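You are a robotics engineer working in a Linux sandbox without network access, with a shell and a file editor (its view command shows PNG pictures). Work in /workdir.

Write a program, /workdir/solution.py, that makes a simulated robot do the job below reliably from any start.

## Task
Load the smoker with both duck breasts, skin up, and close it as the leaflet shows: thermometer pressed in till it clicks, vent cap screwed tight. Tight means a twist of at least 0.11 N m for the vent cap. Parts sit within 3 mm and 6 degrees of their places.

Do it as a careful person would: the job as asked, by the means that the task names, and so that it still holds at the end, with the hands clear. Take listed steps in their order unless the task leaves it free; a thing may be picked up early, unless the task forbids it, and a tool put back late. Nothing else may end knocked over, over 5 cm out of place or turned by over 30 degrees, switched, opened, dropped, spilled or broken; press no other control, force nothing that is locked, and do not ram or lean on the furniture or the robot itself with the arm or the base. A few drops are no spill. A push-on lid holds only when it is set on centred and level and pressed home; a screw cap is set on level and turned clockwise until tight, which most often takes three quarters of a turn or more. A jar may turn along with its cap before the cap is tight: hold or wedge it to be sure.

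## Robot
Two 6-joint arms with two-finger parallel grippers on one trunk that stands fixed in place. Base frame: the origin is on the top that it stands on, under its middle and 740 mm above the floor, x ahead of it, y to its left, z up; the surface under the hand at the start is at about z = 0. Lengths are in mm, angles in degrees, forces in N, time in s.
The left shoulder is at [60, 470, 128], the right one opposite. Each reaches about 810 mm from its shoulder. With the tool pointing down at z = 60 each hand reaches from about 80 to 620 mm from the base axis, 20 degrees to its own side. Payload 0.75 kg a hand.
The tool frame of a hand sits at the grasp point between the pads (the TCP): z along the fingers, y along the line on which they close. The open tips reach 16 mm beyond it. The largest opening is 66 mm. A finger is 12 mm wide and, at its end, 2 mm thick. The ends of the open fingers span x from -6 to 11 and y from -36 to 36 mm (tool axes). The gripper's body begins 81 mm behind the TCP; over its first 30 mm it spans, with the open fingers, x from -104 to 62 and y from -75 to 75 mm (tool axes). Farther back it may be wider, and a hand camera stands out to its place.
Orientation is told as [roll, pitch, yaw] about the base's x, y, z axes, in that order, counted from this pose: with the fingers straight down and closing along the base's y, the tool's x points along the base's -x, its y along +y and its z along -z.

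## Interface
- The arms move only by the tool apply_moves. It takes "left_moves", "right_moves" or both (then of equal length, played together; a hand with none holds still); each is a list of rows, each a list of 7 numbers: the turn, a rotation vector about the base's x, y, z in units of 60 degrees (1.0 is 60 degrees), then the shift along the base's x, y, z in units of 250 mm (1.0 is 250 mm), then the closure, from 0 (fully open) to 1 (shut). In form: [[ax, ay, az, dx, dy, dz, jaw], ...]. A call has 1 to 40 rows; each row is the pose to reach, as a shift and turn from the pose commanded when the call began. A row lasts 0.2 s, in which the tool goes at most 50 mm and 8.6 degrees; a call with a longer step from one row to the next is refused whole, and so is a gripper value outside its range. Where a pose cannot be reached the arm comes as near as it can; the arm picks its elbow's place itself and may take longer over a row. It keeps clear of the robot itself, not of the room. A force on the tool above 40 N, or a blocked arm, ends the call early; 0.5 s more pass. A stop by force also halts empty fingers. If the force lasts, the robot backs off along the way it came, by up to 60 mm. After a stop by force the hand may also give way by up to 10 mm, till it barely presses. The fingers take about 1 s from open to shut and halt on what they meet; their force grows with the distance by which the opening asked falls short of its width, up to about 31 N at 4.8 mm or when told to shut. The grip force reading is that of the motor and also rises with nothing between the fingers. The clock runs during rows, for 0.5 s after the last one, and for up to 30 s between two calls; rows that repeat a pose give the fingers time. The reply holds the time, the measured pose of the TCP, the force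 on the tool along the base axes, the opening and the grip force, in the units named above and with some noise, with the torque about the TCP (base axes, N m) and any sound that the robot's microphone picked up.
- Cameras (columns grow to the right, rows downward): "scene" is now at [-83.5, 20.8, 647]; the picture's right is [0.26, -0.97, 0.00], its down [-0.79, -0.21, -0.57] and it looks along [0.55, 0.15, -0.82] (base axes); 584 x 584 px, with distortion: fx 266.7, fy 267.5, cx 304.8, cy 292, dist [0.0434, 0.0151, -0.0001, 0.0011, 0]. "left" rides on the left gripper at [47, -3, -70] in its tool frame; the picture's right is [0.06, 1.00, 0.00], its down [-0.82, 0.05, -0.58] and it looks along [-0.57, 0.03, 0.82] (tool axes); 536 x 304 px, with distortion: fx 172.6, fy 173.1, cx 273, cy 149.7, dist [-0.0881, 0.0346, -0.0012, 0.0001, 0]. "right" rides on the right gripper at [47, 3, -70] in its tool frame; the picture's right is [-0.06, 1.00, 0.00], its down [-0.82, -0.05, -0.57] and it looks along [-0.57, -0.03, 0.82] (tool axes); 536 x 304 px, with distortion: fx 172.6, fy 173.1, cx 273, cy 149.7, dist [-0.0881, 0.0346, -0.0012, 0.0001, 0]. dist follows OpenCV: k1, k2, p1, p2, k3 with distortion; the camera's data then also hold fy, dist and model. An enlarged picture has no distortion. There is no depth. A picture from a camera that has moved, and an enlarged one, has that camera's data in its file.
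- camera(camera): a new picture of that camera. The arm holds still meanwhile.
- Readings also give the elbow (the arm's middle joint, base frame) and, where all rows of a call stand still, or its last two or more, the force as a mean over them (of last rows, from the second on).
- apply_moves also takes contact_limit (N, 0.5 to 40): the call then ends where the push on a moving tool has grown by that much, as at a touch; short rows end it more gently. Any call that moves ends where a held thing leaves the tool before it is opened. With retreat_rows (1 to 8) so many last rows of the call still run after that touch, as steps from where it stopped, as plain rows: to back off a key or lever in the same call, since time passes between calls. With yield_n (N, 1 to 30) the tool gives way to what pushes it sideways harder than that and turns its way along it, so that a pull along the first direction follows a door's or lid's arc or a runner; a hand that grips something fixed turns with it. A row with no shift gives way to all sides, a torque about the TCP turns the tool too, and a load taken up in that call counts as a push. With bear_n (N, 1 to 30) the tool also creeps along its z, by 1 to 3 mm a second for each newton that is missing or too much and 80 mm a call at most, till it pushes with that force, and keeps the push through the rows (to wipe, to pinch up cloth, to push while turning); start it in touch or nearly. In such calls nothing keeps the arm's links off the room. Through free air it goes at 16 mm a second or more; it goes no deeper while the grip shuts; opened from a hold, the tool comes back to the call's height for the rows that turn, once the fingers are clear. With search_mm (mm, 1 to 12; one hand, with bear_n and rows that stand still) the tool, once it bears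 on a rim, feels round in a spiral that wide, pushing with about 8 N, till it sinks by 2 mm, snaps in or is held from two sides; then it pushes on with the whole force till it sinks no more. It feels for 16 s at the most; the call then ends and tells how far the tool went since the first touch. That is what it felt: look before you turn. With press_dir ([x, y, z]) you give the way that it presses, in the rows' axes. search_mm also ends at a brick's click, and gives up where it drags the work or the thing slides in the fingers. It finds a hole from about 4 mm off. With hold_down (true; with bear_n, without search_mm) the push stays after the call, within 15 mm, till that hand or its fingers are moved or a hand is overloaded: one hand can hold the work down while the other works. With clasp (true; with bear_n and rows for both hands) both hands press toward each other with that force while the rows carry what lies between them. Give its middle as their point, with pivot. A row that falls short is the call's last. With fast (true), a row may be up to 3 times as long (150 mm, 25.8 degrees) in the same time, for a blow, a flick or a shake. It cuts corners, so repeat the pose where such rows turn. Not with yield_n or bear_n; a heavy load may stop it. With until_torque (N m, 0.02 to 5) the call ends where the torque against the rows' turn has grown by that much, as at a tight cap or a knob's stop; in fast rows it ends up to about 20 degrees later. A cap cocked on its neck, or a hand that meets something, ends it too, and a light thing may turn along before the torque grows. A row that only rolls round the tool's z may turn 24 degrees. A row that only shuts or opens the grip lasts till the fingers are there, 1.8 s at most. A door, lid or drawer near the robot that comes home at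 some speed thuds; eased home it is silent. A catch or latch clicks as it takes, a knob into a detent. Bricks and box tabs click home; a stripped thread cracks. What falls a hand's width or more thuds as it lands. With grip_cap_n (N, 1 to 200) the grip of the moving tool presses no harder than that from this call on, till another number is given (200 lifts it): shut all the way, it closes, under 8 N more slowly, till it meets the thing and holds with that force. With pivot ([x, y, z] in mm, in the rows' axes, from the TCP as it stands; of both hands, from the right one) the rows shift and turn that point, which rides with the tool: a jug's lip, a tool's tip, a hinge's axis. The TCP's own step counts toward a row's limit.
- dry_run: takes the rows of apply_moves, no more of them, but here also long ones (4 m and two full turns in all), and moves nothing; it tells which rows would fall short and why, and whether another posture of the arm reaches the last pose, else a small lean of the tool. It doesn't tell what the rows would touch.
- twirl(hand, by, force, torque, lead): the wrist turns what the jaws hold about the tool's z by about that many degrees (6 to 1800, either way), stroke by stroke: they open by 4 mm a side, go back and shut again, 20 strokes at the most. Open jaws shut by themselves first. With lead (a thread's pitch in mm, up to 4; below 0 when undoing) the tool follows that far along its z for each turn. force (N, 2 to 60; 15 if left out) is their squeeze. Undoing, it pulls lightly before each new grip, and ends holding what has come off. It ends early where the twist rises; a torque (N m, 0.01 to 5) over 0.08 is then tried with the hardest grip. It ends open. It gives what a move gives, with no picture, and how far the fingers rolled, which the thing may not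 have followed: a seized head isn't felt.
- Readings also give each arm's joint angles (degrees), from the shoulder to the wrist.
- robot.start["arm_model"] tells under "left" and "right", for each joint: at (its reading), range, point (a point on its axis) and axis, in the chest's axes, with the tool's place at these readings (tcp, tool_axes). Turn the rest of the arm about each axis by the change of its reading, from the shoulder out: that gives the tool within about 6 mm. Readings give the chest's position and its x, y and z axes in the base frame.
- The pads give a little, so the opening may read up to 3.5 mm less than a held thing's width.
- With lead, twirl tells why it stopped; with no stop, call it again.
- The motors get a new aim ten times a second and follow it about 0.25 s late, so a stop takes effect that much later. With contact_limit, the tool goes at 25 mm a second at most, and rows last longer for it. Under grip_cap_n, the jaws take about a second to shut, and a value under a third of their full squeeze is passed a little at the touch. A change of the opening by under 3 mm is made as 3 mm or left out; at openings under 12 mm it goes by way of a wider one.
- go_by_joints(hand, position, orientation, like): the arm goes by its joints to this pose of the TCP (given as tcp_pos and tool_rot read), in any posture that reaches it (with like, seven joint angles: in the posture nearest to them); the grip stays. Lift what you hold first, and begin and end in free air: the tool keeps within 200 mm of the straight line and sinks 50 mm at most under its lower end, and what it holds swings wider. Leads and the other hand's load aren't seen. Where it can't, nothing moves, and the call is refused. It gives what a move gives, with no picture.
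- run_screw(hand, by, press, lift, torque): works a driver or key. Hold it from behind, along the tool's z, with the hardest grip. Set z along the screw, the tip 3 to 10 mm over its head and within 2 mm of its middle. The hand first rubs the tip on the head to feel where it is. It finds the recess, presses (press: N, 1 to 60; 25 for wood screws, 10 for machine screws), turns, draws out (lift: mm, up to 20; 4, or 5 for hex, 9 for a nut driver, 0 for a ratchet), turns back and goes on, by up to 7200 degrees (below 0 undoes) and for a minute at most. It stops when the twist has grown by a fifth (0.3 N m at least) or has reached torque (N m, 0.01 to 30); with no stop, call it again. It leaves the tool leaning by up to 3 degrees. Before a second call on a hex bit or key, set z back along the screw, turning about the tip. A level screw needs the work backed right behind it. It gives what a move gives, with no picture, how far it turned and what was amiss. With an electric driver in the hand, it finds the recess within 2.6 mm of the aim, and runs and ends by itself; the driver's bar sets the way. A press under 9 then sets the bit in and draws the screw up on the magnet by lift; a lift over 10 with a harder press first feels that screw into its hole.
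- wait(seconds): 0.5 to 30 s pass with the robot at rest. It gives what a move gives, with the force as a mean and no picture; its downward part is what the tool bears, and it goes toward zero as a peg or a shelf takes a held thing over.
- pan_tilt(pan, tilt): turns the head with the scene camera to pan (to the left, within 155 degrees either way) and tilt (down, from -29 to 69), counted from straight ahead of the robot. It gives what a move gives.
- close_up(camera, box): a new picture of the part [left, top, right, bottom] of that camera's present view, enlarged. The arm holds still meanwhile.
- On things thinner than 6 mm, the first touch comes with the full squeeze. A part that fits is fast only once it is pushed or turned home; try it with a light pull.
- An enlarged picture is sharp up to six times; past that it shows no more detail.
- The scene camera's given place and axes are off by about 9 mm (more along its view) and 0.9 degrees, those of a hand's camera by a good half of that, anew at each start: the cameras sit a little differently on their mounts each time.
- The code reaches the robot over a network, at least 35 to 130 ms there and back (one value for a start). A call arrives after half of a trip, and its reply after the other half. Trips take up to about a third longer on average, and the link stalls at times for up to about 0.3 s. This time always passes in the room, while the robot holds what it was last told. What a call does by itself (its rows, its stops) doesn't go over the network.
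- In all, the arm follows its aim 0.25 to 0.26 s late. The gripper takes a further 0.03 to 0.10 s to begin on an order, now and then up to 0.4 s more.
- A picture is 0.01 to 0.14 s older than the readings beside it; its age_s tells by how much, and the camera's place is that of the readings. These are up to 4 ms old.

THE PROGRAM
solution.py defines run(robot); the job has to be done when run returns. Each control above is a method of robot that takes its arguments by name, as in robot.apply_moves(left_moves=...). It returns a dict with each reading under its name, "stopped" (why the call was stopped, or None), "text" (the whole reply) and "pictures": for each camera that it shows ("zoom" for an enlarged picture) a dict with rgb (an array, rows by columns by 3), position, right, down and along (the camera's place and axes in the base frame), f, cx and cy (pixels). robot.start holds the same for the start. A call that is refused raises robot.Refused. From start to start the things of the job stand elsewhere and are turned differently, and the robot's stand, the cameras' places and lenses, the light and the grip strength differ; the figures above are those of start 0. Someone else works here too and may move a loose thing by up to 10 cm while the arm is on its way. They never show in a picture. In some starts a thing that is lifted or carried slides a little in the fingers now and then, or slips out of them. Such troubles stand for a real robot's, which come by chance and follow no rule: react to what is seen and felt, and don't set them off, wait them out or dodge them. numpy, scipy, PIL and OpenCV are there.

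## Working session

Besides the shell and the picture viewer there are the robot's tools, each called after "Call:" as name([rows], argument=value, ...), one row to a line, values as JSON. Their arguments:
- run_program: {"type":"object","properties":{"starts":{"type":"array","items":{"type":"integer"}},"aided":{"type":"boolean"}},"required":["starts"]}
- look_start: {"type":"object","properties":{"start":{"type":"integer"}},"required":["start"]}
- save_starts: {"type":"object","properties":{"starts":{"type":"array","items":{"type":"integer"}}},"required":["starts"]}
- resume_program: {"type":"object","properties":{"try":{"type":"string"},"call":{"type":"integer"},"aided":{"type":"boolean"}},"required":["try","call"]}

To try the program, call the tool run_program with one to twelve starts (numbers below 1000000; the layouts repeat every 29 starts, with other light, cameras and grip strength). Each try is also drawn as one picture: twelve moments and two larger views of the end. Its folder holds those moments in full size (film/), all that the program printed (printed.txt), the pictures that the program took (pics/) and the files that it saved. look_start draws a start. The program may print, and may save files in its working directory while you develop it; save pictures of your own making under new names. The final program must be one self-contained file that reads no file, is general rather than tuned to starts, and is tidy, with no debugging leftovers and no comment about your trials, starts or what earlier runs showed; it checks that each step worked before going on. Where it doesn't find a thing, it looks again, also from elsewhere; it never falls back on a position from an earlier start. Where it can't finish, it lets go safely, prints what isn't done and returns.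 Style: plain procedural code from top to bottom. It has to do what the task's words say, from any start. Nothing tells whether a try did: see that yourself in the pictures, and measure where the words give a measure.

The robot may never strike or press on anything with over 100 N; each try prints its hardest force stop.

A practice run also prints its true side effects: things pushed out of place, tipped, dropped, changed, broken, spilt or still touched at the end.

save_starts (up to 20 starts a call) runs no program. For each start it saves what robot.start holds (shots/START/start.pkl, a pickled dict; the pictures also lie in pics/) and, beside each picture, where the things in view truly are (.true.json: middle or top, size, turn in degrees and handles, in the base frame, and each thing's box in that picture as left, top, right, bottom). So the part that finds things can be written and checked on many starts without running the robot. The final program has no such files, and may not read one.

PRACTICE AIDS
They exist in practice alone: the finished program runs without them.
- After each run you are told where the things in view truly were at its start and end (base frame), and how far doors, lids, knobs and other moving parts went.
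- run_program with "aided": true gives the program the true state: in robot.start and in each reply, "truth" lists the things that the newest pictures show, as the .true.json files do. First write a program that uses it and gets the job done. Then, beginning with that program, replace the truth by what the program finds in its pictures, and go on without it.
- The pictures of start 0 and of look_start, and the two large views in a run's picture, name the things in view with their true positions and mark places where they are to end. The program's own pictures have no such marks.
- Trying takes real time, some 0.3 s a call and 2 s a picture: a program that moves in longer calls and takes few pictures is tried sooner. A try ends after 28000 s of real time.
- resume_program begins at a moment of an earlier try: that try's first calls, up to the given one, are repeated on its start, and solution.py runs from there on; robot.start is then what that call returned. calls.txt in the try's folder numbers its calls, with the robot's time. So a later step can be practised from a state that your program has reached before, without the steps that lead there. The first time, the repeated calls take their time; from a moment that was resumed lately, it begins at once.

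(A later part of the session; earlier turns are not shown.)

```bash
cd /workdir/dev; cat src/45_find.py src/50_move.py
```

```text
# ---------------------------------------------------------------- finding parts

CELL = 2.0
GRID = np.stack(np.meshgrid(np.arange(-40, 720, CELL), np.arange(-720, 800, CELL), indexing='ij'), -1)
BOARD = 9.0
NEAR_EDGE, FAR_EDGE = -20, 620
ROBOT_PARTS = [(True, 0, 0, 50, 50, -99, 700, 0),
               *[(True, 50, y, r, r, -99, top, 0) for y in (-470, 470) for r, top in ((110, 180), (95, 280))]]
# Per kind: the height and the outline of its rim, the step of the search in yaw, its colour and that one's weight.
RIMS = {'pan': (93, frame(119, 81.5, 0), 3, 'grey', 0.1), 'lid': (10, frame(120, 82.5, 0), 3, 'green', 1.0),
        'tray': (12, frame(112, 74.3, 0), 3, 'grey', 0.1), 'rack': (24, EDGES['rack'][:128], 3, 'grey', 0.0),
        'duck': (14, oval(27.5, 0, 64, b=61, power=2.3), 9, 'light', 0.6), 'cup': (15, oval(26.7, 0), 180, 'grey', 0.1),
        'puck': (19, oval(23.4, 0), 180, 'yellow', 0.6), 'cap': (16, oval(15.8, 0), 180, 'yellow', 0.6),
        'thermometer': (30, oval(22, 0), 180, 'white', 1.0), 'holder': (34, oval(13, 0), 180, 'light', 0.5)}
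# Per kind: a colour, the points of the part that show it, how much of it is enough, and its weight.
MARKS = {'lid': ('red', oval(6.5, 17, 8, GROMMET), 0.7, 0.25), 'cup': ('grey', oval(14, 5, 12), 0.7, 0.25),
         'puck': ('yellow', oval(16, 9.5, 24), 0.45, 0.45), 'cap': ('yellow', oval(12.5, 10, 16), 0.4, 0.45),
         'thermometer': ('steel', np.vstack([line((0, 0, 3), (0, 0, 35), 6), oval(14, 45, 12)]), 0.7, 0.35)}
LEANS = {'cup': 14, 'puck': 18, 'cap': 26}
SMALL = ('duck1', 'duck2', *ROUND)
FALLEN_SLACK = np.array([9.0, 9.0, 12.0, 7.0, 7.0, 4.0])


def survey():
    """Enlarged pictures of the whole table from the head."""
    lens = state['lens']['scene']
    ends = np.array([(x, y, z) for x, z in ((-10, 0), (FAR_EDGE, 70)) for y in (-680, 780)])
    pixels = np.clip(project(lens, carry(inv(where('scene camera')), ends)), 0, lens['rgb'].shape[1::-1])
    size = 0.75 * lens['f']
    starts = [np.linspace(low, high - size, int((high - low) / (0.85 * size)) + 1) for low, high in zip(pixels.min(0), pixels.max(0))]
    return [snap('scene', [x, y, x + size, y + size]) for y in starts[1] for x in starts[0]]


def shade(image, colour):
    """How much of a colour there is in log colours."""
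    r, g, b = np.moveaxis(image, -1, 0)
    glare = 0.2 * (g > np.log(268))
    ramps = {'grey': (0.25 - np.ptp(image, axis=-1)) / 0.15, 'green': (g - np.maximum(r, b) - 0.1) / 0.12,
             'yellow': (np.minimum(r, g) - b + glare - 0.26) / 0.2, 'blue': (b - np.maximum(r, g) - 0.1) / 0.1,
             'red': (r - g - 0.3) / 0.3}
    ramps['steel'] = np.minimum(ramps['grey'], (g - 4.3) / 0.4)
    return np.clip(ramps[colour], 0, 1) if colour in ramps else g if colour == 'light' else image.min(-1)


def mosaic(pictures, camera, seen, cell, covers=()):
    """The pictures' log colours at a grid of points (camera frame), and where they show neither the robot, the towel nor the covers."""
    total, weight = np.zeros(seen.shape, np.float32), np.zeros(seen.shape[:2], np.float32)
    for picture in pictures:
        mask = robot_mask(picture, camera, covers)
        x, y = cv2.split(project(picture, seen).astype(np.float32))
        share = np.clip(np.minimum(np.minimum(x, mask.shape[1] - 1 - x), np.minimum(y, mask.shape[0] - 1 - y)), 0, 40)
        share *= (seen[..., 2] > 40) & (cv2.remap(mask, x, y, cv2.INTER_NEAREST) == FAR)
        image = cv2.remap(np.log(cv2.blur(picture['rgb'], (3, 3)).astype(np.float32) + 20), x, y, cv2.INTER_LINEAR)
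        both = (share > 0) & (weight > 0)
        if both.sum() > 100:
            image += np.median(total[both] / weight[both, None] - image[both], 0)
        total += image * share[..., None]
        weight += share
    image = total / np.maximum(weight, 1e-6)[..., None]
    return image, (weight > 0) & ~towel_in(image, cell)


def plan_view(pictures, camera, z, covers=()):
    """The mosaic of the pictures on the level z."""
    return mosaic(pictures, camera, carry(inv(where(camera + ' camera')), np.dstack([GRID, np.full(GRID.shape[:2], z)])), CELL, covers)


def edge_field(image, known, former=None):
    """The edges' directions as doubled angles, each as long as its edge is clear. Those of a former image are left out."""
    def slopes_of(layers):
        return cv2.Sobel(layers, -1, 0, 1, scale=1 / 8) + 1j * cv2.Sobel(layers, -1, 1, 0, scale=1 / 8)

    slopes = slopes_of(image)
    field = (slopes ** 2).mean(2) * cv2.erode(known.astype(np.uint8), np.ones((3, 3), np.uint8))
    if former is not None:
        field *= norm(slopes_of(image - former), axis=2) > 0.55 * norm(slopes, axis=2)
    return (np.dstack([field.real, field.imag]) / (abs(field) + 0.035 ** 2)[..., None]).astype(np.float32)


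def peaks(scores, grid, spacing):
    """The five highest scores that are this far apart: (score, place, index)."""
    found = []
    for _ in range(5):
        i = np.unravel_index(scores.argmax(), scores.shape)
        found.append((scores[i], grid[i], i))
        scores[norm(grid - grid[i], axis=2) < spacing] = -9
    return found


def sweep(kind, image, known):
    """The likeliest places of a kind's rim in a plan view: (score, x and y, yaw)."""
    _, rim, yaw_step, colour, emphasis = RIMS[kind]
    hue = shade(image, colour)
    layers = np.dstack([edge_field(image, known), np.where(known, hue, np.median(hue[known]))]).astype(np.float32)
    stride = 2 if yaw_step < 180 else 1
    layers, grid = cv2.GaussianBlur(layers, (0, 0), 0.6 * stride)[::stride, ::stride], GRID[::stride, ::stride]
    half = int((norm(rim[:, :2], axis=1).max() + 16) / CELL / stride)
    layers = cv2.copyMakeBorder(layers, *[half] * 4, cv2.BORDER_REPLICATE)
    best, yaws = np.full(grid.shape[:2], -9.0), np.zeros(grid.shape[:2])
    for yaw in range(0, 180, yaw_step):
        cells = np.round(carry(turn(z=yaw), rim[:, :3])[:, :2] / CELL / stride).astype(np.int32) + half
        across = -(carry(turn(z=yaw), rim[:, 3:6]) @ [1, 1j, 0]) ** 2
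        stencil = np.zeros((2 * half + 1, 2 * half + 1, 3), np.float32)
        np.add.at(stencil, tuple(cells.T), np.c_[across.real, across.imag, 0 * across.real] / len(rim))
        inside = cv2.fillConvexPoly(np.zeros(stencil.shape[:2], np.uint8), cv2.convexHull(cells[:, ::-1].copy()), 1)
        around = cv2.dilate(inside, np.ones((3, 3), np.uint8), iterations=6 // stride) - inside
        depth = cv2.distanceTransform(inside, cv2.DIST_L2, 3)
        stencil[..., 2] = emphasis * (depth / depth.sum() - around / around.sum())
        score = cv2.matchTemplate(layers, stencil, cv2.TM_CCORR)
        best, yaws = np.maximum(best, score), np.where(score > best, yaw, yaws)
    best[distance(ROBOT_PARTS, np.c_[grid.reshape(-1, 2), np.ones(best.size)]).reshape(best.shape) < 5] = -9
    return [(score, place, yaws[i]) for score, place, i in peaks(best, grid, 25)]


def attitudes(kind, yaw):
    """The ways in which a part may lie on a level top, with its rim's middle on the z axis: (pose, that middle's height)."""
    middle = 44.4 if kind == 'thermometer' else RIMS[kind][0]
    ways = [(turn(z=yaw + flip), middle) for flip in (0, 180)[:1 + (kind == 'lid')]]
    if kind in LEANS:
        ways += [(turn(z=azimuth) @ turn(y=LEANS[kind]), middle) for azimuth in range(0, 360, 72)]
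    if kind == 'thermometer':
        ways += [(turn(y=180), 5.3)] + [(turn(z=azimuth) @ turn(y=61), 21.8) for azimuth in range(0, 360, 30)]
    return [(way @ shift(z=-middle), height) for way, height in ways]


def slack(kind):
    """How little is known of a part's pose where it was first seen."""
    lean = {'pan': 0.15, 'lid': 2.5, 'tray': 2, 'rack': 2, 'duck': 4, 'holder': 0.5}.get(kind, 7)
    return np.array([5, 5, 4, lean, lean, 4 * (RIMS[kind][2] < 180) + 0.1])


def off_centre(picture, point):
    """By how many pixels a point (camera frame) lies outside a picture."""
    half = np.array(picture['rgb'].shape[1::-1]) / 2
    return (abs(project(picture, point) - half) - half).max()


def tint(colour, marks, pictures, screens, T):
    """How much of a colour the pictures show at some points of a part at T (camera frame)."""
    picture = min(pictures, key=lambda picture: off_centre(picture, carry(T, marks[:, :3].mean(0))))
    columns, rows = samples(picture, marks, (), screens, T)[1].round().astype(int).T
    return shade(np.log(picture['rgb'][rows, columns] + 20.0), colour).mean() if len(rows) else 0.35


def flipped(kind, T):
    return T @ shift(*2 * middle_of(kind)) @ turn(y=180)


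def doubt(kind, camera, T):
    """A cost for a match that lies beyond reach, that is flat and seen edge on, or that reaches into the robot, the pan or its contents."""
    middle, body = carry(T, middle_of(kind)), carry(T, EDGES[kind][::4, :3])
    depth = -distance(ROBOT_PARTS, body).min()
    if kind != 'pan' and 'pan' in state['poses']:
        heap = block(118, 80, 0, 58 if 'rack' in state['fitted'] else 33 if 'tray' in state['fitted'] else 4)
        wall, pan = pan_wall(shift(*middle))
        depth = max(depth, -distance(wall + [heap], carry(inv(pan), body)).min())
    face = 1 if kind in ROUND else abs(T[:3, 2] @ unit(where(camera + ' camera')[:3, 3] - middle))
    return 0.015 * max(depth - 8, 0) + max(0.5 - face, 0) + (not NEAR_EDGE < middle[0] < FAR_EDGE)


def best_pose(name, pictures, camera, starts, spread):
    """Fit a part from each of these starts (bonus, pose). Gives the best fit's worth and pose."""
    kind, view, results = kind_of(name), inv(where(camera + ' camera')), [(-np.inf, 0.0, None)]
    screens = screens_for(name, camera + ' camera')
    twins = [centre(other) for other in state['poses'] if other != name and kind_of(other) == kind]
    for picture in pictures:
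        add_mask(picture, camera)
    for bonus, T in starts:
        nearest = sorted(pictures, key=lambda picture: off_centre(picture, carry(view @ T, middle_of(kind))))
        views = [(picture, EDGES[kind]) for picture in nearest[:4 if RIMS[kind][2] < 9 else 1]]
        change, _, support = fit(views, view @ T, np.diag(spread), SOLIDS[kind], screens, ((True, 2.2), (True, 1.5), (False, 1.0)))
        worth = (support.sum() - 0.5 * change @ change) / (len(support) + 12) - 0.08 * (T[2, 2] < 0.99)
        T = T @ twist(spread * change)
        worth -= doubt(kind, camera, T)
        if kind in MARKS:
            colour, marks, enough, weight = MARKS[kind]
            worth -= weight * max(1 - tint(colour, marks, pictures, screens, view @ T) / enough, 0)
        if kind == 'duck' and (tint('red', oval(8, 12, 12, b=35), pictures, screens, view @ T) > 0.55) == (T[2, 2] > 0):
            T = flipped(kind, T)
        middle = carry(T, middle_of(kind))
        worth -= 0.04 * sum(norm(along_sight(camera, middle, place[2]) - place) < 30 for place in state['tried'][-6:])
        if all(norm(along_sight(camera, middle, twin[2]) - twin) > 15 for twin in twins) and distance(ROBOT_PARTS, middle[None]) > 0:
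            results.append((worth + bonus, worth, T))
    return max(results, key=lambda result: result[0])[1:]


def covers_for(names, camera):
    """Clouds of points on these known things, which are not to be mistaken for others."""
    eye = where(camera + ' camera')
    clouds = [carry(where(name), outline(EDGES[kind_of(name)], (inv(where(name)) @ eye)[:3, 3])[0])
              for name in names if name in state['poses']]
    fixtures = [state['fixtures'][name] for name in names if name in state['fixtures']]
    return clouds + [carry(T, np.vstack([corners(solid) for solid in solids])) for solids, T in fixtures]


def along_sight(camera, point, z):
    """The point at the height z that a camera sees in line with this one."""
    eye = where(camera + ' camera')[:3, 3]
    return eye + (point - eye) * (z - eye[2]) / (point[2] - eye[2])


def detect(name, pictures, camera, covered, level=BOARD / 2, middle=(0, 0), radius=2000):
    """The worth and the pose of the best match for a part that stands on a level top, in pictures from one place."""
    kind = kind_of(name)
    z = RIMS[kind][0] + level
    image, known = plan_view(pictures, camera, z, covers_for([other for other in covered if other != name], camera))
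    known &= norm(GRID - middle[:2], axis=2) < radius
    places = sweep(kind, image, known) if known.sum() > 200 else []
    starts = [(0.3 * score, shift(*along_sight(camera, np.r_[place, z], level + height)) @ way)
              for score, place, yaw in places if score > 0.6 * places[0][0] for way, height in attitudes(kind, yaw)]
    return best_pose(name, pictures, camera, starts, slack(kind) + [0, 0, 0, 1, 1, 0])


def facing(direction):
    """The least turn that takes the z axis to this direction."""
    x, y, z = direction
    return turn(*unit(np.array([-y, x, 0])) * np.degrees(np.arctan2(np.hypot(x, y), z)))


def tumbles(kind):
    """All the turns that a part may have after a fall."""
    step, steepest = (20, 90 if kind == 'puck' else 180) if kind in ROUND else (11, 45)
    leans = [turn(tilt * np.cos(azimuth), tilt * np.sin(azimuth)) for tilt in range(0, steepest + 1, step)
             for azimuth in np.linspace(0, 2 * np.pi, int(360 * np.sin(np.radians(tilt)) / step) + 1, endpoint=False)]
    return [lean @ turn(z=yaw) for lean in leans for yaw in np.arange(0, 180, 180 if kind in ROUND else 650 / size_of(kind))]


def silhouettes(kind, pictures, camera, point, radius, covers, former):
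    """For each way in which a part may lie near a point, where its edges match best: (score, pose)."""
    eye = where(camera + ' camera')
    ray, cell = carry(inv(eye), point), 1 + size_of(kind) / 45
    view, half = eye @ facing(ray), int((radius + size_of(kind)) / cell)
    steps = np.arange(-2 * half, 2 * half + 1) * cell / 2
    seen = carry(facing(ray), np.dstack([*np.meshgrid(steps, steps), np.full((len(steps), len(steps)), norm(ray))]))
    field = edge_field(*mosaic(pictures, camera, seen, cell / 2, covers), former and mosaic(former, camera, seen, cell / 2)[0])
    field = cv2.GaussianBlur(field, (0, 0), 1.3)[::2, ::2]
    lens = dict(rgb=field, f=norm(ray) / cell, cx=half, cy=half)
    for way, level in itertools.product(tumbles(kind), (0, 32, 64, 96) if off_pan(point) < radius else (0, 32)):
        way = way @ shift(*-middle_of(kind))
        height = level + BOARD / 2 - carry(way, EDGES[kind][:, :3])[:, 2].min()
        T = inv(view) @ shift(*along_sight(camera, point, height)) @ way
        _, pixels, normals = samples(lens, EDGES[kind][::1 + len(EDGES[kind]) // 200], SOLIDS[kind], (), T)
        if len(pixels) > 10 and height < 150:
            cells, across = np.round(pixels).astype(int), (normals @ [1j, 1]) ** 2 * shares(pixels, 3 / cell)
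            corner = cells.min(0)
            stencil = np.zeros((*np.ptp(cells, axis=0)[::-1] + 1, 2), np.float32)
            np.add.at(stencil, tuple((cells - corner).T[::-1]), np.c_[across.real, across.imag])
            _, score, _, place = cv2.minMaxLoc(cv2.matchTemplate(field, stencil, cv2.TM_CCORR))
            T = view @ facing(np.r_[place - corner, lens['f']]) @ T
            middle = carry(T, middle_of(kind))
            yield score / (len(pixels) + 20), shift(*along_sight(camera, middle, height) - middle) @ T


def hunt(name, pictures, camera, points, radius, covered=None, former=None):
    """The worth and the pose of the best match for a part near one of these points, however it lies."""
    kind, starts = kind_of(name), []
    covers = covers_for([other for other in covered or set(SMALL) - state['fitted'] if other != name], camera)
    matches = [(score - doubt(kind, camera, T), T) for point in points
               for score, T in silhouettes(kind, pictures, camera, point, radius, covers, former)]
    for score, T in sorted(matches, key=lambda match: -match[0]):
        alike = [other for _, other in starts if norm(along_sight(camera, T[:3, 3], other[2, 3]) - other[:3, 3]) < 30]
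        if len(alike) < 8 and all(sum(apart(T, other)) > 25 for other in alike):
            starts.append((score, T))
        if len(starts) > 15 + len(points):
            break
    starts += [(score, T @ turn(z=180)) for score, T in starts if kind == 'lid']
    return best_pose(name, pictures, camera, starts, FALLEN_SLACK)


def changed_places(pictures, former):
    """The places at which the table differs most from the former pictures."""
    (image, known), (old, was_known) = (plan_view(views, 'scene', 20) for views in (pictures, former))
    known = cv2.erode((known & was_known & (GRID[..., 0] < FAR_EDGE)).astype(np.uint8), np.ones((15, 15), np.uint8))
    change = (image - old) * known[..., None]
    change = norm(cv2.blur(change, (3, 3)) - cv2.blur(np.clip(change, -0.12, 0.12), (101, 101)), axis=2) * known
    return [np.r_[place, 20] for share, place, _ in peaks(cv2.blur(np.float32(change > 0.22), (13, 13)), GRID, 55) if share > 0.3]


def map_table(pictures):
    """Note the towel, where the table is seen and where it is bare, and the leaflet, which leans back from its foot."""
    state['towel'] = cv2.GaussianBlur(np.float32(towel_in(plan_view(pictures, 'scene', 12)[0], CELL)), (0, 0), 16 / CELL)
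    image, known = plan_view(pictures, 'scene', 0)
    warmth = cv2.blur(image[..., 0] - image[..., 1], (3, 3))
    state['seen'], state['bare'] = known, known & (warmth > 0.5 * np.median(warmth[known & (GRID[..., 0] < 200)]))
    image, known = plan_view(pictures, 'scene', 0, covers_for(['pan'], 'scene'))
    white, far = shade(image, 'white') * (shade(image, 'grey') > 0), known & (GRID[..., 0] > 580)
    _, labels = cv2.connectedComponents((known & (white > np.percentile(white[far], 90) - 0.25)).astype(np.uint8))
    cells = GRID[labels == np.bincount(labels[far & (labels > 0)]).argmax()]
    foot = np.percentile(cells[:, 0], 1)
    ends = np.percentile(cells[cells[:, 0] < foot + 40, 1], [0, 100])
    steps = [block(45, max(np.ptp(ends) / 2, 210) + 5, z, z + 92, x=40 + z / 3) for z in (0, 92, 184)]
    state['fixtures']['leaflet'] = steps, shift(foot, ends.mean())


# ---------------------------------------------------------------- moving
# A joint rests short of its command by its sag and, against its last motion, by its friction.

STIFFNESS = np.array([60.0, 165.0, 420.0, 40.0, 115.0, 10.0])
SAG = np.array([0, -1.08, -0.42, -0.5, -0.25, 0])
FRICTION = np.array([0.2, 0.56, 0.48, 0.2, 0.28, 0.22])
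SMALLEST_STEP = np.array([0.05, 0.06, 0.06, 0.1, 0.1, 0.1])


def note_command(hand, q):
    state['drive'][hand].update(command=q.copy(), sense=np.zeros(6), bias=np.zeros(6))


def anchor(hand, T):
    """Go to a pose nearby by the joints, after which the commanded pose is known exactly."""
    R = T @ DOWN
    angles = np.degrees([np.arctan2(R[2, 1], R[2, 2]), np.arcsin(-R[2, 0]), np.arctan2(R[1, 0], R[0, 0])])
    try:
        note_reply(state['robot'].go_by_joints(hand=hand, position=T[:3, 3].tolist(), orientation=angles.tolist(),
                                               like=state['reply'][hand + '_joint angles']))
    except state['robot'].Refused:
        return
    note_command(hand, state['q'][hand] if state['reply']['stopped'] else joints(hand, T))


def note_reply(reply):
    state['reply'] = reply
    state['heard'] += [sound for sound in ('click', 'snap', 'crack') if sound in reply['text'].partition('heard:')[2].partition('\n')[0]]
    for hand in HANDS:
        note_joints(hand, joints(hand, read_pose(reply, hand)))


def levers(hand, q, point=(0, 0, 0)):
    """How a point of the tool moves with each joint, in m per radian."""
    points = [carry(links(hand, q + change)[2], np.array(point, float)) for change in np.eye(7, 6, -1) * 0.1]
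    return (np.array(points[1:]) - points[0]) / 1000 / np.radians(0.1)


def give(hand, q, force, point=(0, 0, 0)):
    """By how much the command has to lead the joints for the tool to push with this force."""
    return np.degrees(levers(hand, q, point) @ force / STIFFNESS)


def lag(hand, q, sense):
    """By how much the command has to lead the joints for them to rest at q, having moved in this sense."""
    elbow, wrist, tool = links(hand, q)
    outward = np.array([np.cos(np.radians(q[0])), np.sin(np.radians(q[0])), 0]) / 300
    e, w, t = ((T[:3, 3] - SHOULDER[hand]) @ outward for T in (elbow, wrist, tool))
    weight = np.cross(tool[:3, 2], [0, 0, -1])
    loads = np.array([0, 0.425 * e + 0.4 * w + 0.225 * t, 0.67 * w + 0.375 * t - 1.04 * e,
                      weight @ wrist[:3, 2], weight @ wrist[:3, 1], 0])
    drive = state['drive'][hand]
    rest = SAG * loads + sense * (FRICTION + [0, 0.48, 0, 0, 0, 0] * abs(loads)) * drive['rub'] + drive['bias']
    return rest + (give(hand, q, [0, 0, drive['weight']]) if drive['weight'] else 0)


def send(hand, aims, step=40.0, **options):
    """Command these joint angles in turn, in rows of at most so many mm. Tells whether all rows were played.

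    A stretched arm goes slowly, since its motors' torques read as large forces.
    """
    drive, rows = state['drive'][hand], []
    for a, b in zip([drive['command']] + aims, aims):
        pace = max((min(a[2], b[2]) - ELBOW_BEND) ** 2 / 450, 0.8)
        for count in itertools.count(int(abs(b - a)[1:3].max() / pace) + 1):
            between = [a + (b - a) * i / count for i in range(count + 1)]
            tools = [links(hand, q)[2] for q in between]
            if all((np.array(apart(A, B)) <= [step, 8.2]).all() for A, B in zip(tools, tools[1:])):
                break
        rows += between[1:]
    while rows:
        origin, moves = links(hand, drive['command'])[2], []
        while rows and len(moves) < 40 and apart(origin, links(hand, rows[0])[2])[1] < 160:
            drive['command'] = rows.pop(0)
            T = links(hand, drive['command'])[2]
            moves.append(np.r_[untwist(T @ inv(origin))[3:] / 60, (T - origin)[:3, 3] / 250, drive['jaw']].tolist())
        note_reply(state['robot'].apply_moves(**{hand + '_moves': moves}, **options))
        if state['reply']['stopped']:
            note_command(hand, state['q'][hand])
            drive['emptied'] |= 'left the tool' in state['reply']['stopped']
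            return False
        if 'out of reach' in state['reply']['text']:
            drive['command'] = state['q'][hand] + lag(hand, state['q'][hand], drive['sense'])
            return False
    return True


def reading_for(hand, T):
    """The joint readings at which the tool is truly at T."""
    q = joints(hand, shift(*-state['errors'][SLOT[hand]][17:]) @ T)
    return q - joint_errors(hand, q, state['errors'])


def move(hand, path, step=40.0, free=True, **options):
    """Take the tool through these true poses. In free air the joints' lag is learnt on the way."""
    drive, begun = state['drive'][hand], state['q'][hand]
    aims, last, aim, sense = [], begun, drive['command'], drive['sense']
    drive['bias'] *= np.exp(-abs(reading_for(hand, path[-1]) - begun).max() / 60)
    for T in path:
        q = reading_for(hand, T)
        going = abs(q - last) > SMALLEST_STEP
        turning = going & (np.sign(q - last) != sense)
        sense = np.where(going, np.sign(q - last), sense)
        lead = lag(hand, q, sense)
        if len(path) > 1 and not aims and turning.any():
            aims.append(np.where(turning, last + lead, aim))
        aim, last = np.where(going, q + lead, aim), np.where(going, q, last)
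        aims.append(aim)
    drive['sense'] = sense
    done = send(hand, aims, step, **options)
    if done and free:
        miss = np.clip(last - state['q'][hand], -0.5, 0.5) * (last != begun)
        drive['bias'] = np.clip(drive['bias'] + 0.35 * miss, -0.8, 0.8)
        drive['rub'] = np.clip(drive['rub'] + 0.06 * miss * sense / FRICTION, 0.7, 1.4)
    return done


def straight(A, B, spacing=12.0):
    """Poses along the straight way from A to B."""
    change = untwist(inv(A) @ B)
    count = int(max(norm(change[:3]) / spacing, norm(change[3:]) / 6)) + 1
    return [A @ twist(change * i / count) for i in range(1, count + 1)]


def glide(hand, T, **options):
    return move(hand, straight(where(hand), T), **options)


def align(hand, T, near, level=0.8, point=(0, 0, 0)):
    """Bring a point of the tool (tool frame) to its place at the pose T, sparing the coarse wrist joints."""
    point = np.array(point, float)
    for _ in range(7):
        now = where(hand)
        miss = carry(T, point) - carry(now, point)
        turned = apart(now, T)[1] > level
        if not turned and norm(miss * [1, 1, 0.5]) < near:
            return True
        q = joints(hand, now)
        q[:3] += np.degrees(np.linalg.solve(levers(hand, q, point)[:3].T, miss / 1000))
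        if not glide(hand, T if turned or norm(miss) > 5 else links(hand, q)[2]):
            return False
    return norm((carry(T, point) - carry(where(hand), point)) * [1, 1, 0.5]) < 2 * near


def set_jaw(hand, width, **options):
    drive = state['drive'][hand]
    drive['jaw'] = float(np.clip(1 - width / 66, 0, 1))
    send(hand, [drive['command']] * 2, **options)
    return state['reply'][hand + '_width']
```

```bash
cd /workdir/dev; cat src/60_plan.py src/65_search.py
```

```text
# ---------------------------------------------------------------- planning

BULK = {**SOLIDS, 'rack': [block(3, 22, 46, 56), block(101.5, 65.5, 0, 25.5)]}
# Per kind: the height of the fingertips on the part, its width there and the squeeze.
GRIPS = {'cup': (7.5, 56, 20), 'puck': (11.2, 46.8, 20), 'tray': (6, 17.8, 200), 'rack': (36, 11.4, 200), 'duck': (5, 53, 6),
         'lid': (14, 37, 200), 'cap': (4, 31.6, 20), 'thermometer': (37, 44, 200)}
GRIPS_FROM_BELOW = {'cup': (10, 56, 20), 'duck': (17, 53, 6), 'cap': (11, 31.6, 20), 'thermometer': (18, 4.9, 200)}
WEIGHTS = {'cup': 0.8, 'puck': 0.2, 'tray': 4, 'rack': 2, 'duck': 2, 'lid': 4, 'cap': 0.3, 'thermometer': 0.5}
SEATS = {'cup': ('pan', 0, 4), 'puck': ('pan', 0, 9.2), 'tray': ('pan', 0, 30.4), 'rack': ('pan', 0, 34.4), 'duck': ('pan', 50, 62),
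         'lid': ('pan', 0, 87.5), 'cap': ('lid', VENT, 15.5), 'thermometer': ('lid', GROMMET, -15.5)}
LIES_ON = {'rack': 'tray', 'duck': 'rack'}
# A breast's outline is skewed against its length.
DUCK_SKEW = 1.8


def gripper_cloud(width):
    """Points on the gripper, each with the room that it needs."""
    points = []
    for solid in GRIPPER:
        ends = corners(solid)
        sides = [(a, b) for a, b in itertools.combinations(ends, 2) if (a != b).sum() == 1]
        points += [line(a, b, int(norm(a - b) / 14) + 1)[:, :3] for a, b in sides] + [ends]
    for finger in fingers(width):
        points += [line(finger[i], finger[j], 7)[:, :3] for i, j in ((2, 4), (3, 5), (4, 6), (5, 7), (0, 8), (1, 9), (6, 10))] + [finger]
    points = np.vstack(points)
    return np.c_[points, np.interp(points[:, 2], [-80, -30, 8], [7, 3, 0])]


def clearance(hand, cloud, poses, ignored=(), extra=()):
    """The room that a cloud of points on a hand has to spare at each of these poses."""
    points = np.vstack([carry(T, cloud[:, :3]) for T in poses])
    least = np.minimum(points[:, 2], distance(ROBOT_PARTS, points))
    things = [(BULK[kind_of(name)], where(name)) for name in state['poses'] if name not in ignored]
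    for other in HANDS:
        if other != hand and load_of(other):
            jaws = [block(12, 6, -60, 16, y=side * (state['reply'][other + '_width'] / 2 + 6)) for side in (1, -1)]
            things.append((GRIPPER + jaws, where(other)))
    for solids, T in [*things, *state['fixtures'].values(), *extra]:
        least = np.minimum(least, distance(solids, carry(inv(T), points)))
    return (least.reshape(len(poses), -1) - cloud[:, 3]).min(1)


def strain(hand, T, weight=0.0, reserve=3):
    """A cost for the arm's posture at T under a load; endless where it can't be taken with this much in reserve."""
    span = norm(wrist_of(hand, T))
    if not 170 < span < 600 - 2 * reserve:
        return np.inf
    q = joints(hand, T) - state['errors'][SLOT[hand][:6]]
    spare = np.minimum(q - [-143, -103, 12, -123, 9, -169], [143, 70, 175, 123, 125, 169] - q)
    if spare.min() < reserve:
        return np.inf
    stretch = max(span - 560, 0) / 18
    overload = max(norm((T[:3, 3] - SHOULDER[hand])[:2]) - 740 + 42 * weight, 0) / 8 if weight > 1 else 0
    return (np.maximum(18 - spare, 0) ** 2).sum() / 100 + stretch ** 2 + overload ** 2 + abs(q[5]) / 200


def grasp_pose(kind, azimuth, lean, roll=0.0, slide=0.0, from_below=False):
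    """The tool's pose in the part's frame. The rack's round handle goes deep between the pads."""
    T = turn(z=azimuth) @ turn(x=roll) @ turn(y=lean) @ DOWN @ shift(0 if kind == 'cap' else -2, 0, -1 if kind == 'rack' else -10)
    tips = -GRIPS_FROM_BELOW[kind][0] if from_below else GRIPS[kind][0]
    height = tips + 15.3 if kind == 'rack' else tips + 0.3 * abs(roll) - carry(T, FINGER[:2])[:, 2].min()
    return turn(x=180 * from_below) @ shift(0, slide, height) @ T


def grasps(kind, from_below=False, awkward=False):
    """The ways to take a part, each with a cost. Awkward ones are from the side or off the middle."""
    azimuths = (-90, 90) if kind in ('duck', 'rack') else range(0, 360, 15)
    steepest = 88 if awkward and kind in ROUND else 48
    rolls = range(-30, 31, 10) if kind == 'rack' else (0, -8, 8) if awkward and kind == 'duck' else (0,)
    slides = range(-28, 29, 14) if awkward and kind == 'duck' else (0,)
    best_slide = 14 * (from_below and kind == 'duck')
    return [(grasp_pose(kind, azimuth, lean, roll, slide, from_below),
             (np.hypot(lean, roll) / 18) ** 2 + (abs(slide) - best_slide) ** 2 / 40)
            for azimuth, lean, roll, slide in itertools.product(azimuths, range(-steepest, steepest + 1, 8), rolls, slides)]


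def tipped(kind, grasp):
    """A part's pose against its resting one, where the hand is too slanted to lay it flat and lets it tip over."""
    excess = tilt_of(grasp @ DOWN) - 45
    if kind not in LEANS or not 5 < excess < 60:
        return np.eye(4)
    T = turn(*excess * unit(np.cross([0, 0, 1], grasp[:3, 2])))
    return shift(z=-carry(T, EDGES[kind][:, :3])[:, 2].min()) @ T


def is_from_below(kind, grasp):
    return kind in GRIPS_FROM_BELOW and grasp[2, 2] > 0.3


def grip_of(name, grasp):
    """The width of a part in a grasp, the squeeze, and how far the jaws open to take it and to leave it."""
    kind = kind_of(name)
    _, width, squeeze = (GRIPS_FROM_BELOW if is_from_below(kind, grasp) else GRIPS)[kind]
    if kind == 'duck':
        return width, squeeze, 66 if holder(name) or off_pan(where(name)[:3, 3]) > 0 else 61, 57.5
    return width, squeeze, min(width + 24, 66), width + 10


def seats(name, share=0.5):
    """The poses, in the frame of the part that carries it, at which a part is in its place.

    The rack and the breasts follow the part that they lie on by this share of its offset.
    """
    kind, base = kind_of(name), np.eye(4)
    _, x, z = SEATS[kind]
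    sides, skew = [x], 0
    if kind == 'duck':
        taken = [(inv(where('pan')) @ where(other))[0, 3] for other in state['fitted'] if kind_of(other) == 'duck' and other != name]
        sides, skew = [side for side in (x, -x) if all(side * other < 0 for other in taken)], DUCK_SKEW
    if LIES_ON.get(kind) in state['fitted']:
        T = inv(where('pan')) @ where(LIES_ON[kind])
        base = shift(*share * T[:2, 3]) @ turn(z=share * ((yaw_of(T) + 90) % 180 - 90))
    return [base @ shift(side, 0, z) @ turn(z=yaw + skew) for side in sides for yaw in range(0, 360, 15 if kind in ROUND else 180)]


def off_pan(points):
    """How far the nearest of some points is from the pan, as seen from above."""
    return distance([block(120, 82.5, -1e4, 1e4)], carry(inv(where('pan')), np.atleast_2d(points))).min()


def pan_wall(T):
    """The pan's thin wall, filled in on the side on which the tool at T is not."""
    return [block(147, 110, 0, 92.8, 29.6) if off_pan(T[:3, 3]) < 0 else block(119.8, 82.3, 0, 92.8)], where('pan')


def hover_height(name, T):
    """How far a part has to be lifted from the pose T to pass over the pan."""
    top, least = {'cap': (112, 30), 'thermometer': (112, 50)}.get(name, (94, 30))
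    points = np.vstack([carry(T, EDGES[kind_of(name)][::4, :3]), T[:3, 3]])
    lowest = points[:, 2].min()
    return max(top + 8 - lowest, 20) if off_pan(points) < 3 and lowest < top + 50 else least


def blame(hand, T):
    """A cost for a pose of a hand that is like one at which it has failed."""
    return sum(6 for other, pose in state['failures'] if other == hand and (np.array(apart(pose, T)) < [25, 20]).all())


def on_towel(points):
    """How far some points lie over the towel, from nought to one."""
    return state['towel'][cells_of(points)] * (points[:, 2] < 100)


def best_way(name, source, hands, choices, targets, known, may_tip=False):
    """The cheapest free way (cost, hand, grasp, target's number) to put a part at one of the targets.

    The part is taken at the pose source; without one it is in the hand already. What was worked out is kept in known.
    """
    kind, ways, held = kind_of(name), [], source is None
    lift, hovers = 0 if held else hover_height(name, source), [hover_height(name, target) for target, _ in targets]
    tips = np.vstack([finger[:6] for finger in fingers(grip_of(name, choices[0][0])[2])])
    for hand, (grasp, effort) in itertools.product(hands, choices):
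        if not held:
            T = source @ grasp
            effort += max(strain(hand, pose, WEIGHTS[kind]) for pose in (T, shift(z=lift) @ T, T @ shift(z=-45)))
            effort += (tilt_of(T @ DOWN) / 30) ** 2 + blame(hand, T) + 30 * on_towel(carry(T, tips)).max()
        release = tipped(kind, grasp) @ grasp if may_tip else grasp
        for number, (target, extra) in enumerate(targets if effort < np.inf else ()):
            T = target @ release
            key = hand, (np.round(T, 1) + 0.0).tobytes()
            if key not in known:
                strains = [strain(hand, shift(z=z) @ T, WEIGHTS[kind], 0 if held else 3) for z in (0, hovers[number])]
                known[key] = max(strains) + blame(hand, T)
            if known[key] + extra < np.inf:
                ways.append((effort + known[key] + extra, hand, grasp, number, T))
    wide, narrow = (gripper_cloud(width) for width in grip_of(name, choices[0][0])[2:])
    for cost, hand, grasp, number, T in sorted(ways, key=lambda way: way[0]):
        checks = [(narrow, [shift(z=z) @ T for z in (0, 15, 30, 50)], [])]
        if not held:
            T = source @ grasp
            lifted = [shift(z=30) @ T] if source[2, 3] < 150 else []
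            checks.insert(0, (wide, [T @ shift(z=-z) for z in (0, 20, 45)] + lifted, [(BULK[kind], source)]))
        for cloud, poses, extra in checks:
            key = hand, (np.round(poses[0], 1) + 0.0).tobytes(), len(extra)
            if key not in known:
                known[key] = clearance(hand, cloud, poses, [name], extra + [pan_wall(poses[0])]).min()
            if known[key] < (-2 if held else -0.5) - 0.6 * min(state['setbacks'], 5):
                break
        else:
            return cost, hand, grasp, number
    return np.inf, None, None, None


def seat_targets(name):
    """The part's seats in the base frame. The lid's cost what its cap and its thermometer will."""
    targets = []
    for seat in seats(name):
        T, cost = where(SEATS[kind_of(name)][0]) @ seat, 0
        if name == 'lid':
            cost = min(strain(hand, T @ shift(VENT, 0, 30) @ turn(z=azimuth) @ DOWN) for hand in HANDS for azimuth in range(0, 360, 90))
            cost += carry(T, np.array([VENT, 0, 0]))[0] / 200
        targets.append((T, cost))
    return targets


def cells_of(points):
    return tuple(np.clip((points[:, :2] - GRID[0, 0]) / CELL, 0, np.array(GRID.shape[:2]) - 1).astype(int).T)


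def resting_places(name, inverted):
    """Free places on the table, those between the hands first: for each, the poses in which a part can lie there."""
    kind = kind_of(name)
    lying = shift(z=21.8) @ turn(y=61) @ shift(z=-44.4) if kind == 'thermometer' else np.eye(4)
    lying = shift(z=max(solid[6] for solid in SOLIDS[kind])) @ turn(x=180) if inverted else lying
    yaws = (0,) if kind in ('cup', 'puck', 'cap') else range(0, 360 if kind in ('lid', 'thermometer') else 180, 30)
    body = carry(lying, EDGES[kind][::5, :3])
    body[:, :2] += unit(body[:, :2]) * (abs(EDGES[kind][:, 6]).max() + 10)
    for x, y in sorted(itertools.product(range(110, 500, 30), range(-420, 421, 30)), key=lambda place: 0.6 * place[0] + abs(place[1])):
        poses = []
        for T in (shift(x, y) @ turn(z=yaw) for yaw in yaws):
            points = carry(T, body)
            bare = state['bare'][cells_of(points)].mean() > 0.95
            if bare or (kind in ('lid', 'tray', 'rack') and state['seen'][cells_of(points)].all()):
                if clearance(holder(name), np.c_[points[:, :2], np.full((len(points), 2), [14.1, 0])], [np.eye(4)], [name]) > 14:
                    poses.append(shift(z=0 if bare else BOARD) @ T @ lying)
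        if poses:
            yield poses


def meeting_places():
    """Poses in the air at which a hand offers a part's top to the other."""
    for x, z in ((260, 260), (300, 310), (220, 220)):
        yield [shift(x, 0, z) @ turn(z=azimuth) @ turn(y=tilt) for azimuth in (-90, 90) for tilt in (80, 95)]


def plan(name, aside=False, taker=None):
    """The next leg of a part's way: (hand, grasp, goal, pose). The goal is its 'seat', the 'table' or the other 'hand'."""
    kind, targets, held, known = kind_of(name), seat_targets(name), holder(name) and not taker, {}
    inverted = is_from_below(kind, state['poses'][name]) if held else kind in GRIPS_FROM_BELOW and tilt_of(where(name)) > 125
    meeting = inverted and not aside
    source, hands = (None, [holder(name)]) if held else (where(name), [taker] if taker else HANDS)
    choices = [(inv(state['poses'][name]), 0)] if held else grasps(kind, inverted, state['setbacks'] > 0)
    cost, hand, grasp, number = (np.inf,) * 4 if inverted or aside else best_way(name, source, hands, choices, targets, known)
    if cost == np.inf and not holder(name) and best_way(name, source, hands, choices, [(source, 0)], known)[0] == np.inf:
        return None
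    best = cost, (hand, grasp, 'seat', seats(name)[number]) if cost < np.inf else None
    for count, poses in enumerate(meeting_places() if meeting else resting_places(name, inverted)):
        if best[0] < 12 + 4 * count or count > 40:
            break
        stops = []
        for T in poses:
            takers = [HANDS[int(T[1, 2] < 0)]] if meeting else HANDS
            onward = min(best_way(name, T, takers, grasps(kind), targets, known)[0], 50 if aside or meeting else np.inf)
            stops += [(shift(z=drop) @ T @ turn(z=spin), onward + 6 + drop) for spin in range(0, 360, 15 if kind in ROUND else 360)
                      for drop in (0, 6)[:1 + bool(held and aside)] if onward < np.inf]
        cost, hand, grasp, number = best_way(name, source, hands, choices, stops, known, may_tip=True)
        if cost < best[0]:
            best = cost, (hand, grasp, 'hand' if meeting else 'table', stops[number][0] @ tipped(kind, grasp))
    return best[1]


def within_reach(hand, T, span=596.0):
    """T, drawn toward the shoulder as far as the arm needs it."""
    wrist = wrist_of(hand, T)
    radius = norm(wrist[:2])
    allowed = np.clip(radius, 120, np.sqrt(max(span ** 2 - wrist[2] ** 2, 120 ** 2)))
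    return shift(*wrist[:2] * (allowed / radius - 1)) @ T


def travel(hand, goal):
    """Take the tool, with what it holds, to a pose in free air by a way that touches nothing."""
    start, goal, held = where(hand), within_reach(hand, goal), load_of(hand)
    cloud = gripper_cloud(state['reply'][hand + '_width'])[::2]
    for name in held:
        points = carry(inv(start) @ where(name), EDGES[kind_of(name)][::3, :3])
        cloud = np.vstack([cloud, np.c_[points, np.zeros(len(points))]])
    at_ends, routes = clearance(hand, cloud, [start, goal], held), []
    for height, bow in itertools.product((0, 130, 160, 190, 230, 290), (0, 0.5, 1)):
        A, B = (within_reach(hand, shift(z=max(height - T[2, 3], 0)) @ T, max(norm(wrist_of(hand, T)), 565)) for T in (start, goal))
        qa, qb = joints(hand, A), joints(hand, B)
        count = int(max(apart(A, B)[0] / 32, abs(qb - qa).max() / 6)) + 2
        route = straight(start, A, 25) if apart(start, A)[0] > 1 else []
        for s in np.arange(1, count + 1) / count:
            s = s - np.sin(2 * np.pi * s) / 16
            T = links(hand, qa + (qb - qa) * s)[2]
            T[:3, 3] = (A + (B - A) * s)[:3, 3]
            T[0, 3] += bow * np.sin(np.pi * s) * (320 - T[0, 3])
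            route.append(within_reach(hand, T, max(norm(wrist_of(hand, A)), norm(wrist_of(hand, B)), 565)))
        route += straight(B, goal, 25) if apart(B, goal)[0] > 1 else []
        needed = [min(15, *(at_ends - 2 + [0.15 * apart(T, end)[0] for end in (start, goal)])) for T in route]
        routes.append((np.maximum(needed - clearance(hand, cloud, route, held), 0).sum(), route))
        if routes[-1][0] == 0:
            break
    return move(hand, min(routes, key=lambda entry: entry[0])[1], step=48)


def park(hand):
    """Send an empty hand to its waiting place."""
    if not load_of(hand) and apart(where(hand), WAITING[hand])[0] > 50:
        travel(hand, WAITING[hand])
        anchor(hand, WAITING[hand])


def make_room(hand):
    park(HANDS[hand == 'left'])


# ---------------------------------------------------------------- searching

SEARCH_ORDER = ('lid', 'tray', 'rack', 'duck1', 'duck2', 'cup', 'cap', 'puck', 'thermometer')
PAN_SLACK = [10, 10, 0.3, 0.15, 0.15, 3]
TABLE_AREAS = np.array(list(itertools.product((80, 280, 480), range(-600, 601, 200), [20.0])))
LEAST_WORTH = {'cup': 0.42, 'puck': 0.25, 'cap': 0.3, 'thermometer': 0.22}


def level_at(name, point):
    """The height at which a part would rest at a point."""
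    carrier, _, z = SEATS[kind_of(name)]
    return BOARD / 2 if off_pan(point) > 0 else z if carrier == 'pan' else 98


def adopt(name, camera, worth, T):
    """Believe a match if it is good enough."""
    if worth < LEAST_WORTH.get(name, 0.4):
        return False
    if name == 'puck' and T[2, 2] < 0.5 * T[0, 2]:
        T = flipped(name, T)
    set_part(name, T, FALLEN_SLACK if name in state['fallen'] else slack(kind_of(name)) + [8, 8, 0, 0, 0, 0])
    look(camera, name)
    return True


def best_match(matches):
    return max(matches, key=lambda match: match[0])


def seat_match(name, pictures, camera):
    """The worth and the pose of the best match for a part in its seat."""
    loose = name == 'thermometer'
    starts = [(0, where(SEATS[kind_of(name)][0]) @ seat @ shift(z=10 * loose)) for seat in seats(name)[:4]]
    worth, T = best_pose(name, pictures, camera, starts, np.array([2, 2, 2 + 5 * loose, 2, 2, 2]))
    return worth + 0.03, T


def fallen_matches(name, pictures, point):
    """Matches for a part that fell: round the point where it was lost, wherever the table has changed, and in the pan."""
    areas = [(point, 150)] + [(place, 40) for place in changed_places(pictures, state['before']) if name in ROUND]
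    middle = where('pan')[:3, 3]
    matches = [hunt(name, pictures, 'scene', [place], radius, former=state['before']) for place, radius in areas]
    return matches + [detect(name, pictures, 'scene', [other for other in SMALL if other != 'cup'], level_at(name, middle), middle, 200)]


def find_pan(pictures, camera):
    """Find the pan, with all that is in it, in pictures from one place."""
    top = 'lid' if 'lid' in state['fitted'] else 'pan'
    former = where('pan') if 'pan' in state['poses'] else None
    near = () if former is None else (former[:3, 3], 280)
    worth, T = detect(top, pictures, camera, ['leaflet'], SEATS['lid'][2] * (top == 'lid'), *near)
    if worth < 0.3:
        return False
    yaw = 0 if former is None else yaw_of(former)
    set_part('pan', shift(*T[:2, 3]) @ turn(z=yaw + (yaw_of(T) - yaw + 90) % 180 - 90), PAN_SLACK)
    if look(camera, 'pan')[0]:
        return True
    if former is None:
        del state['poses']['pan'], state['parent']['pan']
    else:
        set_part('pan', former, PAN_SLACK)
    return False


def locate_pan(pictures):
    """Make sure where the pan stands: from the head, or else from a hand high over the table."""
    if 'pan' in state['poses'] and look('scene', 'pan')[0] or find_pan(pictures, 'scene'):
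        return True
    for y in (150, -50):
        hand = vantage('pan', np.array([340, y, 0]), 280)
        found = hand and find_pan([snap(hand)], hand)
        if hand:
            park(hand)
        if found:
            return True
    return False


def take_stock(suspect=None):
    """Look over the whole table for the pan, for the suspect part and for those that aren't where they were."""
    for hand in HANDS:
        park(hand)
    pictures = survey()
    if not locate_pan(pictures):
        return False
    if 'leaflet' not in state['fixtures']:
        map_table(pictures)
    loose = [name for name in SEARCH_ORDER if name not in state['fitted'] and not holder(name)]
    lost = [name for name in loose if name == suspect or name not in state['poses'] or look('scene', name)[0] is False]
    last = {name: (where(name), centre(name)) for name in lost if name in state['poses']}
    for name in last:
        del state['poses'][name], state['parent'][name]
    for name in lost:
        matches = [detect(name, pictures, 'scene', [*state['poses'], 'leaflet'])]
        if name == suspect and name in last:
            matches += [best_pose(name, pictures, 'scene', [(0, last[name][0])], slack(kind_of(name))),
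                        seat_match(name, pictures, 'scene')]
            if name in state['fallen'] or best_match(matches)[0] < 0.58:
                state['fallen'].add(name)
                matches += fallen_matches(name, pictures, last[name][1])
        if name in SMALL and best_match(matches)[0] < 0.42:
            worth, T = hunt(name, pictures, 'scene', TABLE_AREAS, 110, [*state['poses'], 'leaflet'])
            matches.append((worth - 0.05, T))
        if not adopt(name, 'scene', *best_match(matches)) and name in last:
            set_part(name, last[name][0], slack(kind_of(name)))
    if 'holder' not in state['fixtures'] and 'thermometer' in state['poses']:
        worth, T = detect('holder', pictures, 'scene', [*state['poses'], 'leaflet'], BOARD)
        state['fixtures']['holder'] = SOLIDS['holder'], shift(*(T if worth > 0.5 else where('thermometer'))[:2, 3], BOARD)
    return True


def vantage(name, point, height):
    """Take the best placed hand to where its camera sees a point at a slant, from a new side each time. Gives that hand."""
    marks, options = point + BALL * [20, 20, 4], []
    screens = [(SOLIDS[kind_of(other)], inv(where(other))) for other in state['poses'] if other != name]
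    for hand, azimuth, lean in itertools.product(HANDS, range(0, 360, 20), (0, -15, 15, -30, 30)):
        T = shift(*point) @ turn(z=azimuth) @ turn(y=lean) @ DOWN @ shift(0.63 * height, 0, -height)
        cost = strain(hand, T) + norm(point - SHOULDER[hand]) / 150 + (lean / 15) ** 2
        if cost < np.inf and not load_of(hand):
            eye = (T @ state['mount'][hand])[:3, 3]
            unseen = sum(hidden(solids, carry(view, eye), carry(view, marks)).mean() for solids, view in screens)
            unseen += on_towel(np.linspace(point, eye, 9)[1:5]).mean()
            options.append((cost + 20 * unseen + blame(hand, T), hand, T))
    for _, hand, T in sorted(options, key=lambda option: option[0]):
        if clearance(hand, gripper_cloud(66), [T]) > 15:
            state['failures'].append((hand, T))
            make_room(hand)
            arrived = travel(hand, T)
            set_jaw(hand, 66)
            return hand if arrived else None
    return None


def inspect(name, point, height=90):
    """Look for a part round a point with a hand's camera, and learn how it lies."""
    kind, hand, fallen = kind_of(name), vantage(name, point, height), name in state['fallen']
    if hand is None:
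        return False
    expected = [(0, where(name))] if name in state['poses'] else []
    if fallen and expected and kind not in ROUND and look(hand, name)[0]:
        return True
    for margin in (1.2 * height, 30):
        pictures, radius = [snap_around(hand, point[None], size_of(kind) + margin)], size_of(kind) + margin + 10
        matches = [detect(name, pictures, hand, ['duck1', 'duck2'] * (kind == 'duck'), level_at(name, point), point, radius),
                   best_pose(name, pictures, hand, expected, slack(kind))]
        if fallen and kind in ROUND or (fallen or expected) and best_match(matches)[0] < 0.5:
            matches.append(hunt(name, pictures, hand, [point], min(margin, 70)))
        worth, T = best_match(matches)
        if T is None:
            return False
        point, expected = carry(T, middle_of(kind)), [(0, T)] if worth > 0.5 or expected else []
    return adopt(name, hand, worth, T)


def locate(name):
    """Make sure where a loose part lies, and if it is lost look for it all round the pan."""
    former = where(name) if name in state['poses'] else None
    if former is not None:
        plain = kind_of(name) not in ROUND and name not in state['fallen'] and state['setbacks'] < 2
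        place = centre(name)
        found = plain and look('scene', name)[0] or inspect(name, place, 90 if kind_of(name) in ROUND else 150)
        state['tried'] += [place] * (1 if found else 3)
        if found:
            return True
        del state['poses'][name], state['parent'][name]
    pan = where('pan')[:3, 3]
    for x, y in ((100, 190), (100, -190), (0, 0), (-150, 200), (-150, -200), (0, 420), (0, -420)):
        point = pan + [x, y, 10]
        if inspect(name, point + [0, 0, level_at(name, point)], 170):
            return kind_of(name) not in ROUND or inspect(name, centre(name))
    if former is not None:
        set_part(name, former, FALLEN_SLACK)
    return False


def calibrate_arm(hand):
    """Learn an arm's errors from views of the pan."""
    middle = where('pan')[:3, 3]
    bearing = np.degrees(np.arctan2(*(middle - SHOULDER[hand])[1::-1]))
    for swing, height in ((0, 200), (60 * np.sign(bearing), 170)):
        if not (travel(hand, shift(*middle[:2], height) @ turn(z=bearing - swing) @ shift(x=-30) @ DOWN) and look(hand, 'pan')[0]):
            return False
    return True
```

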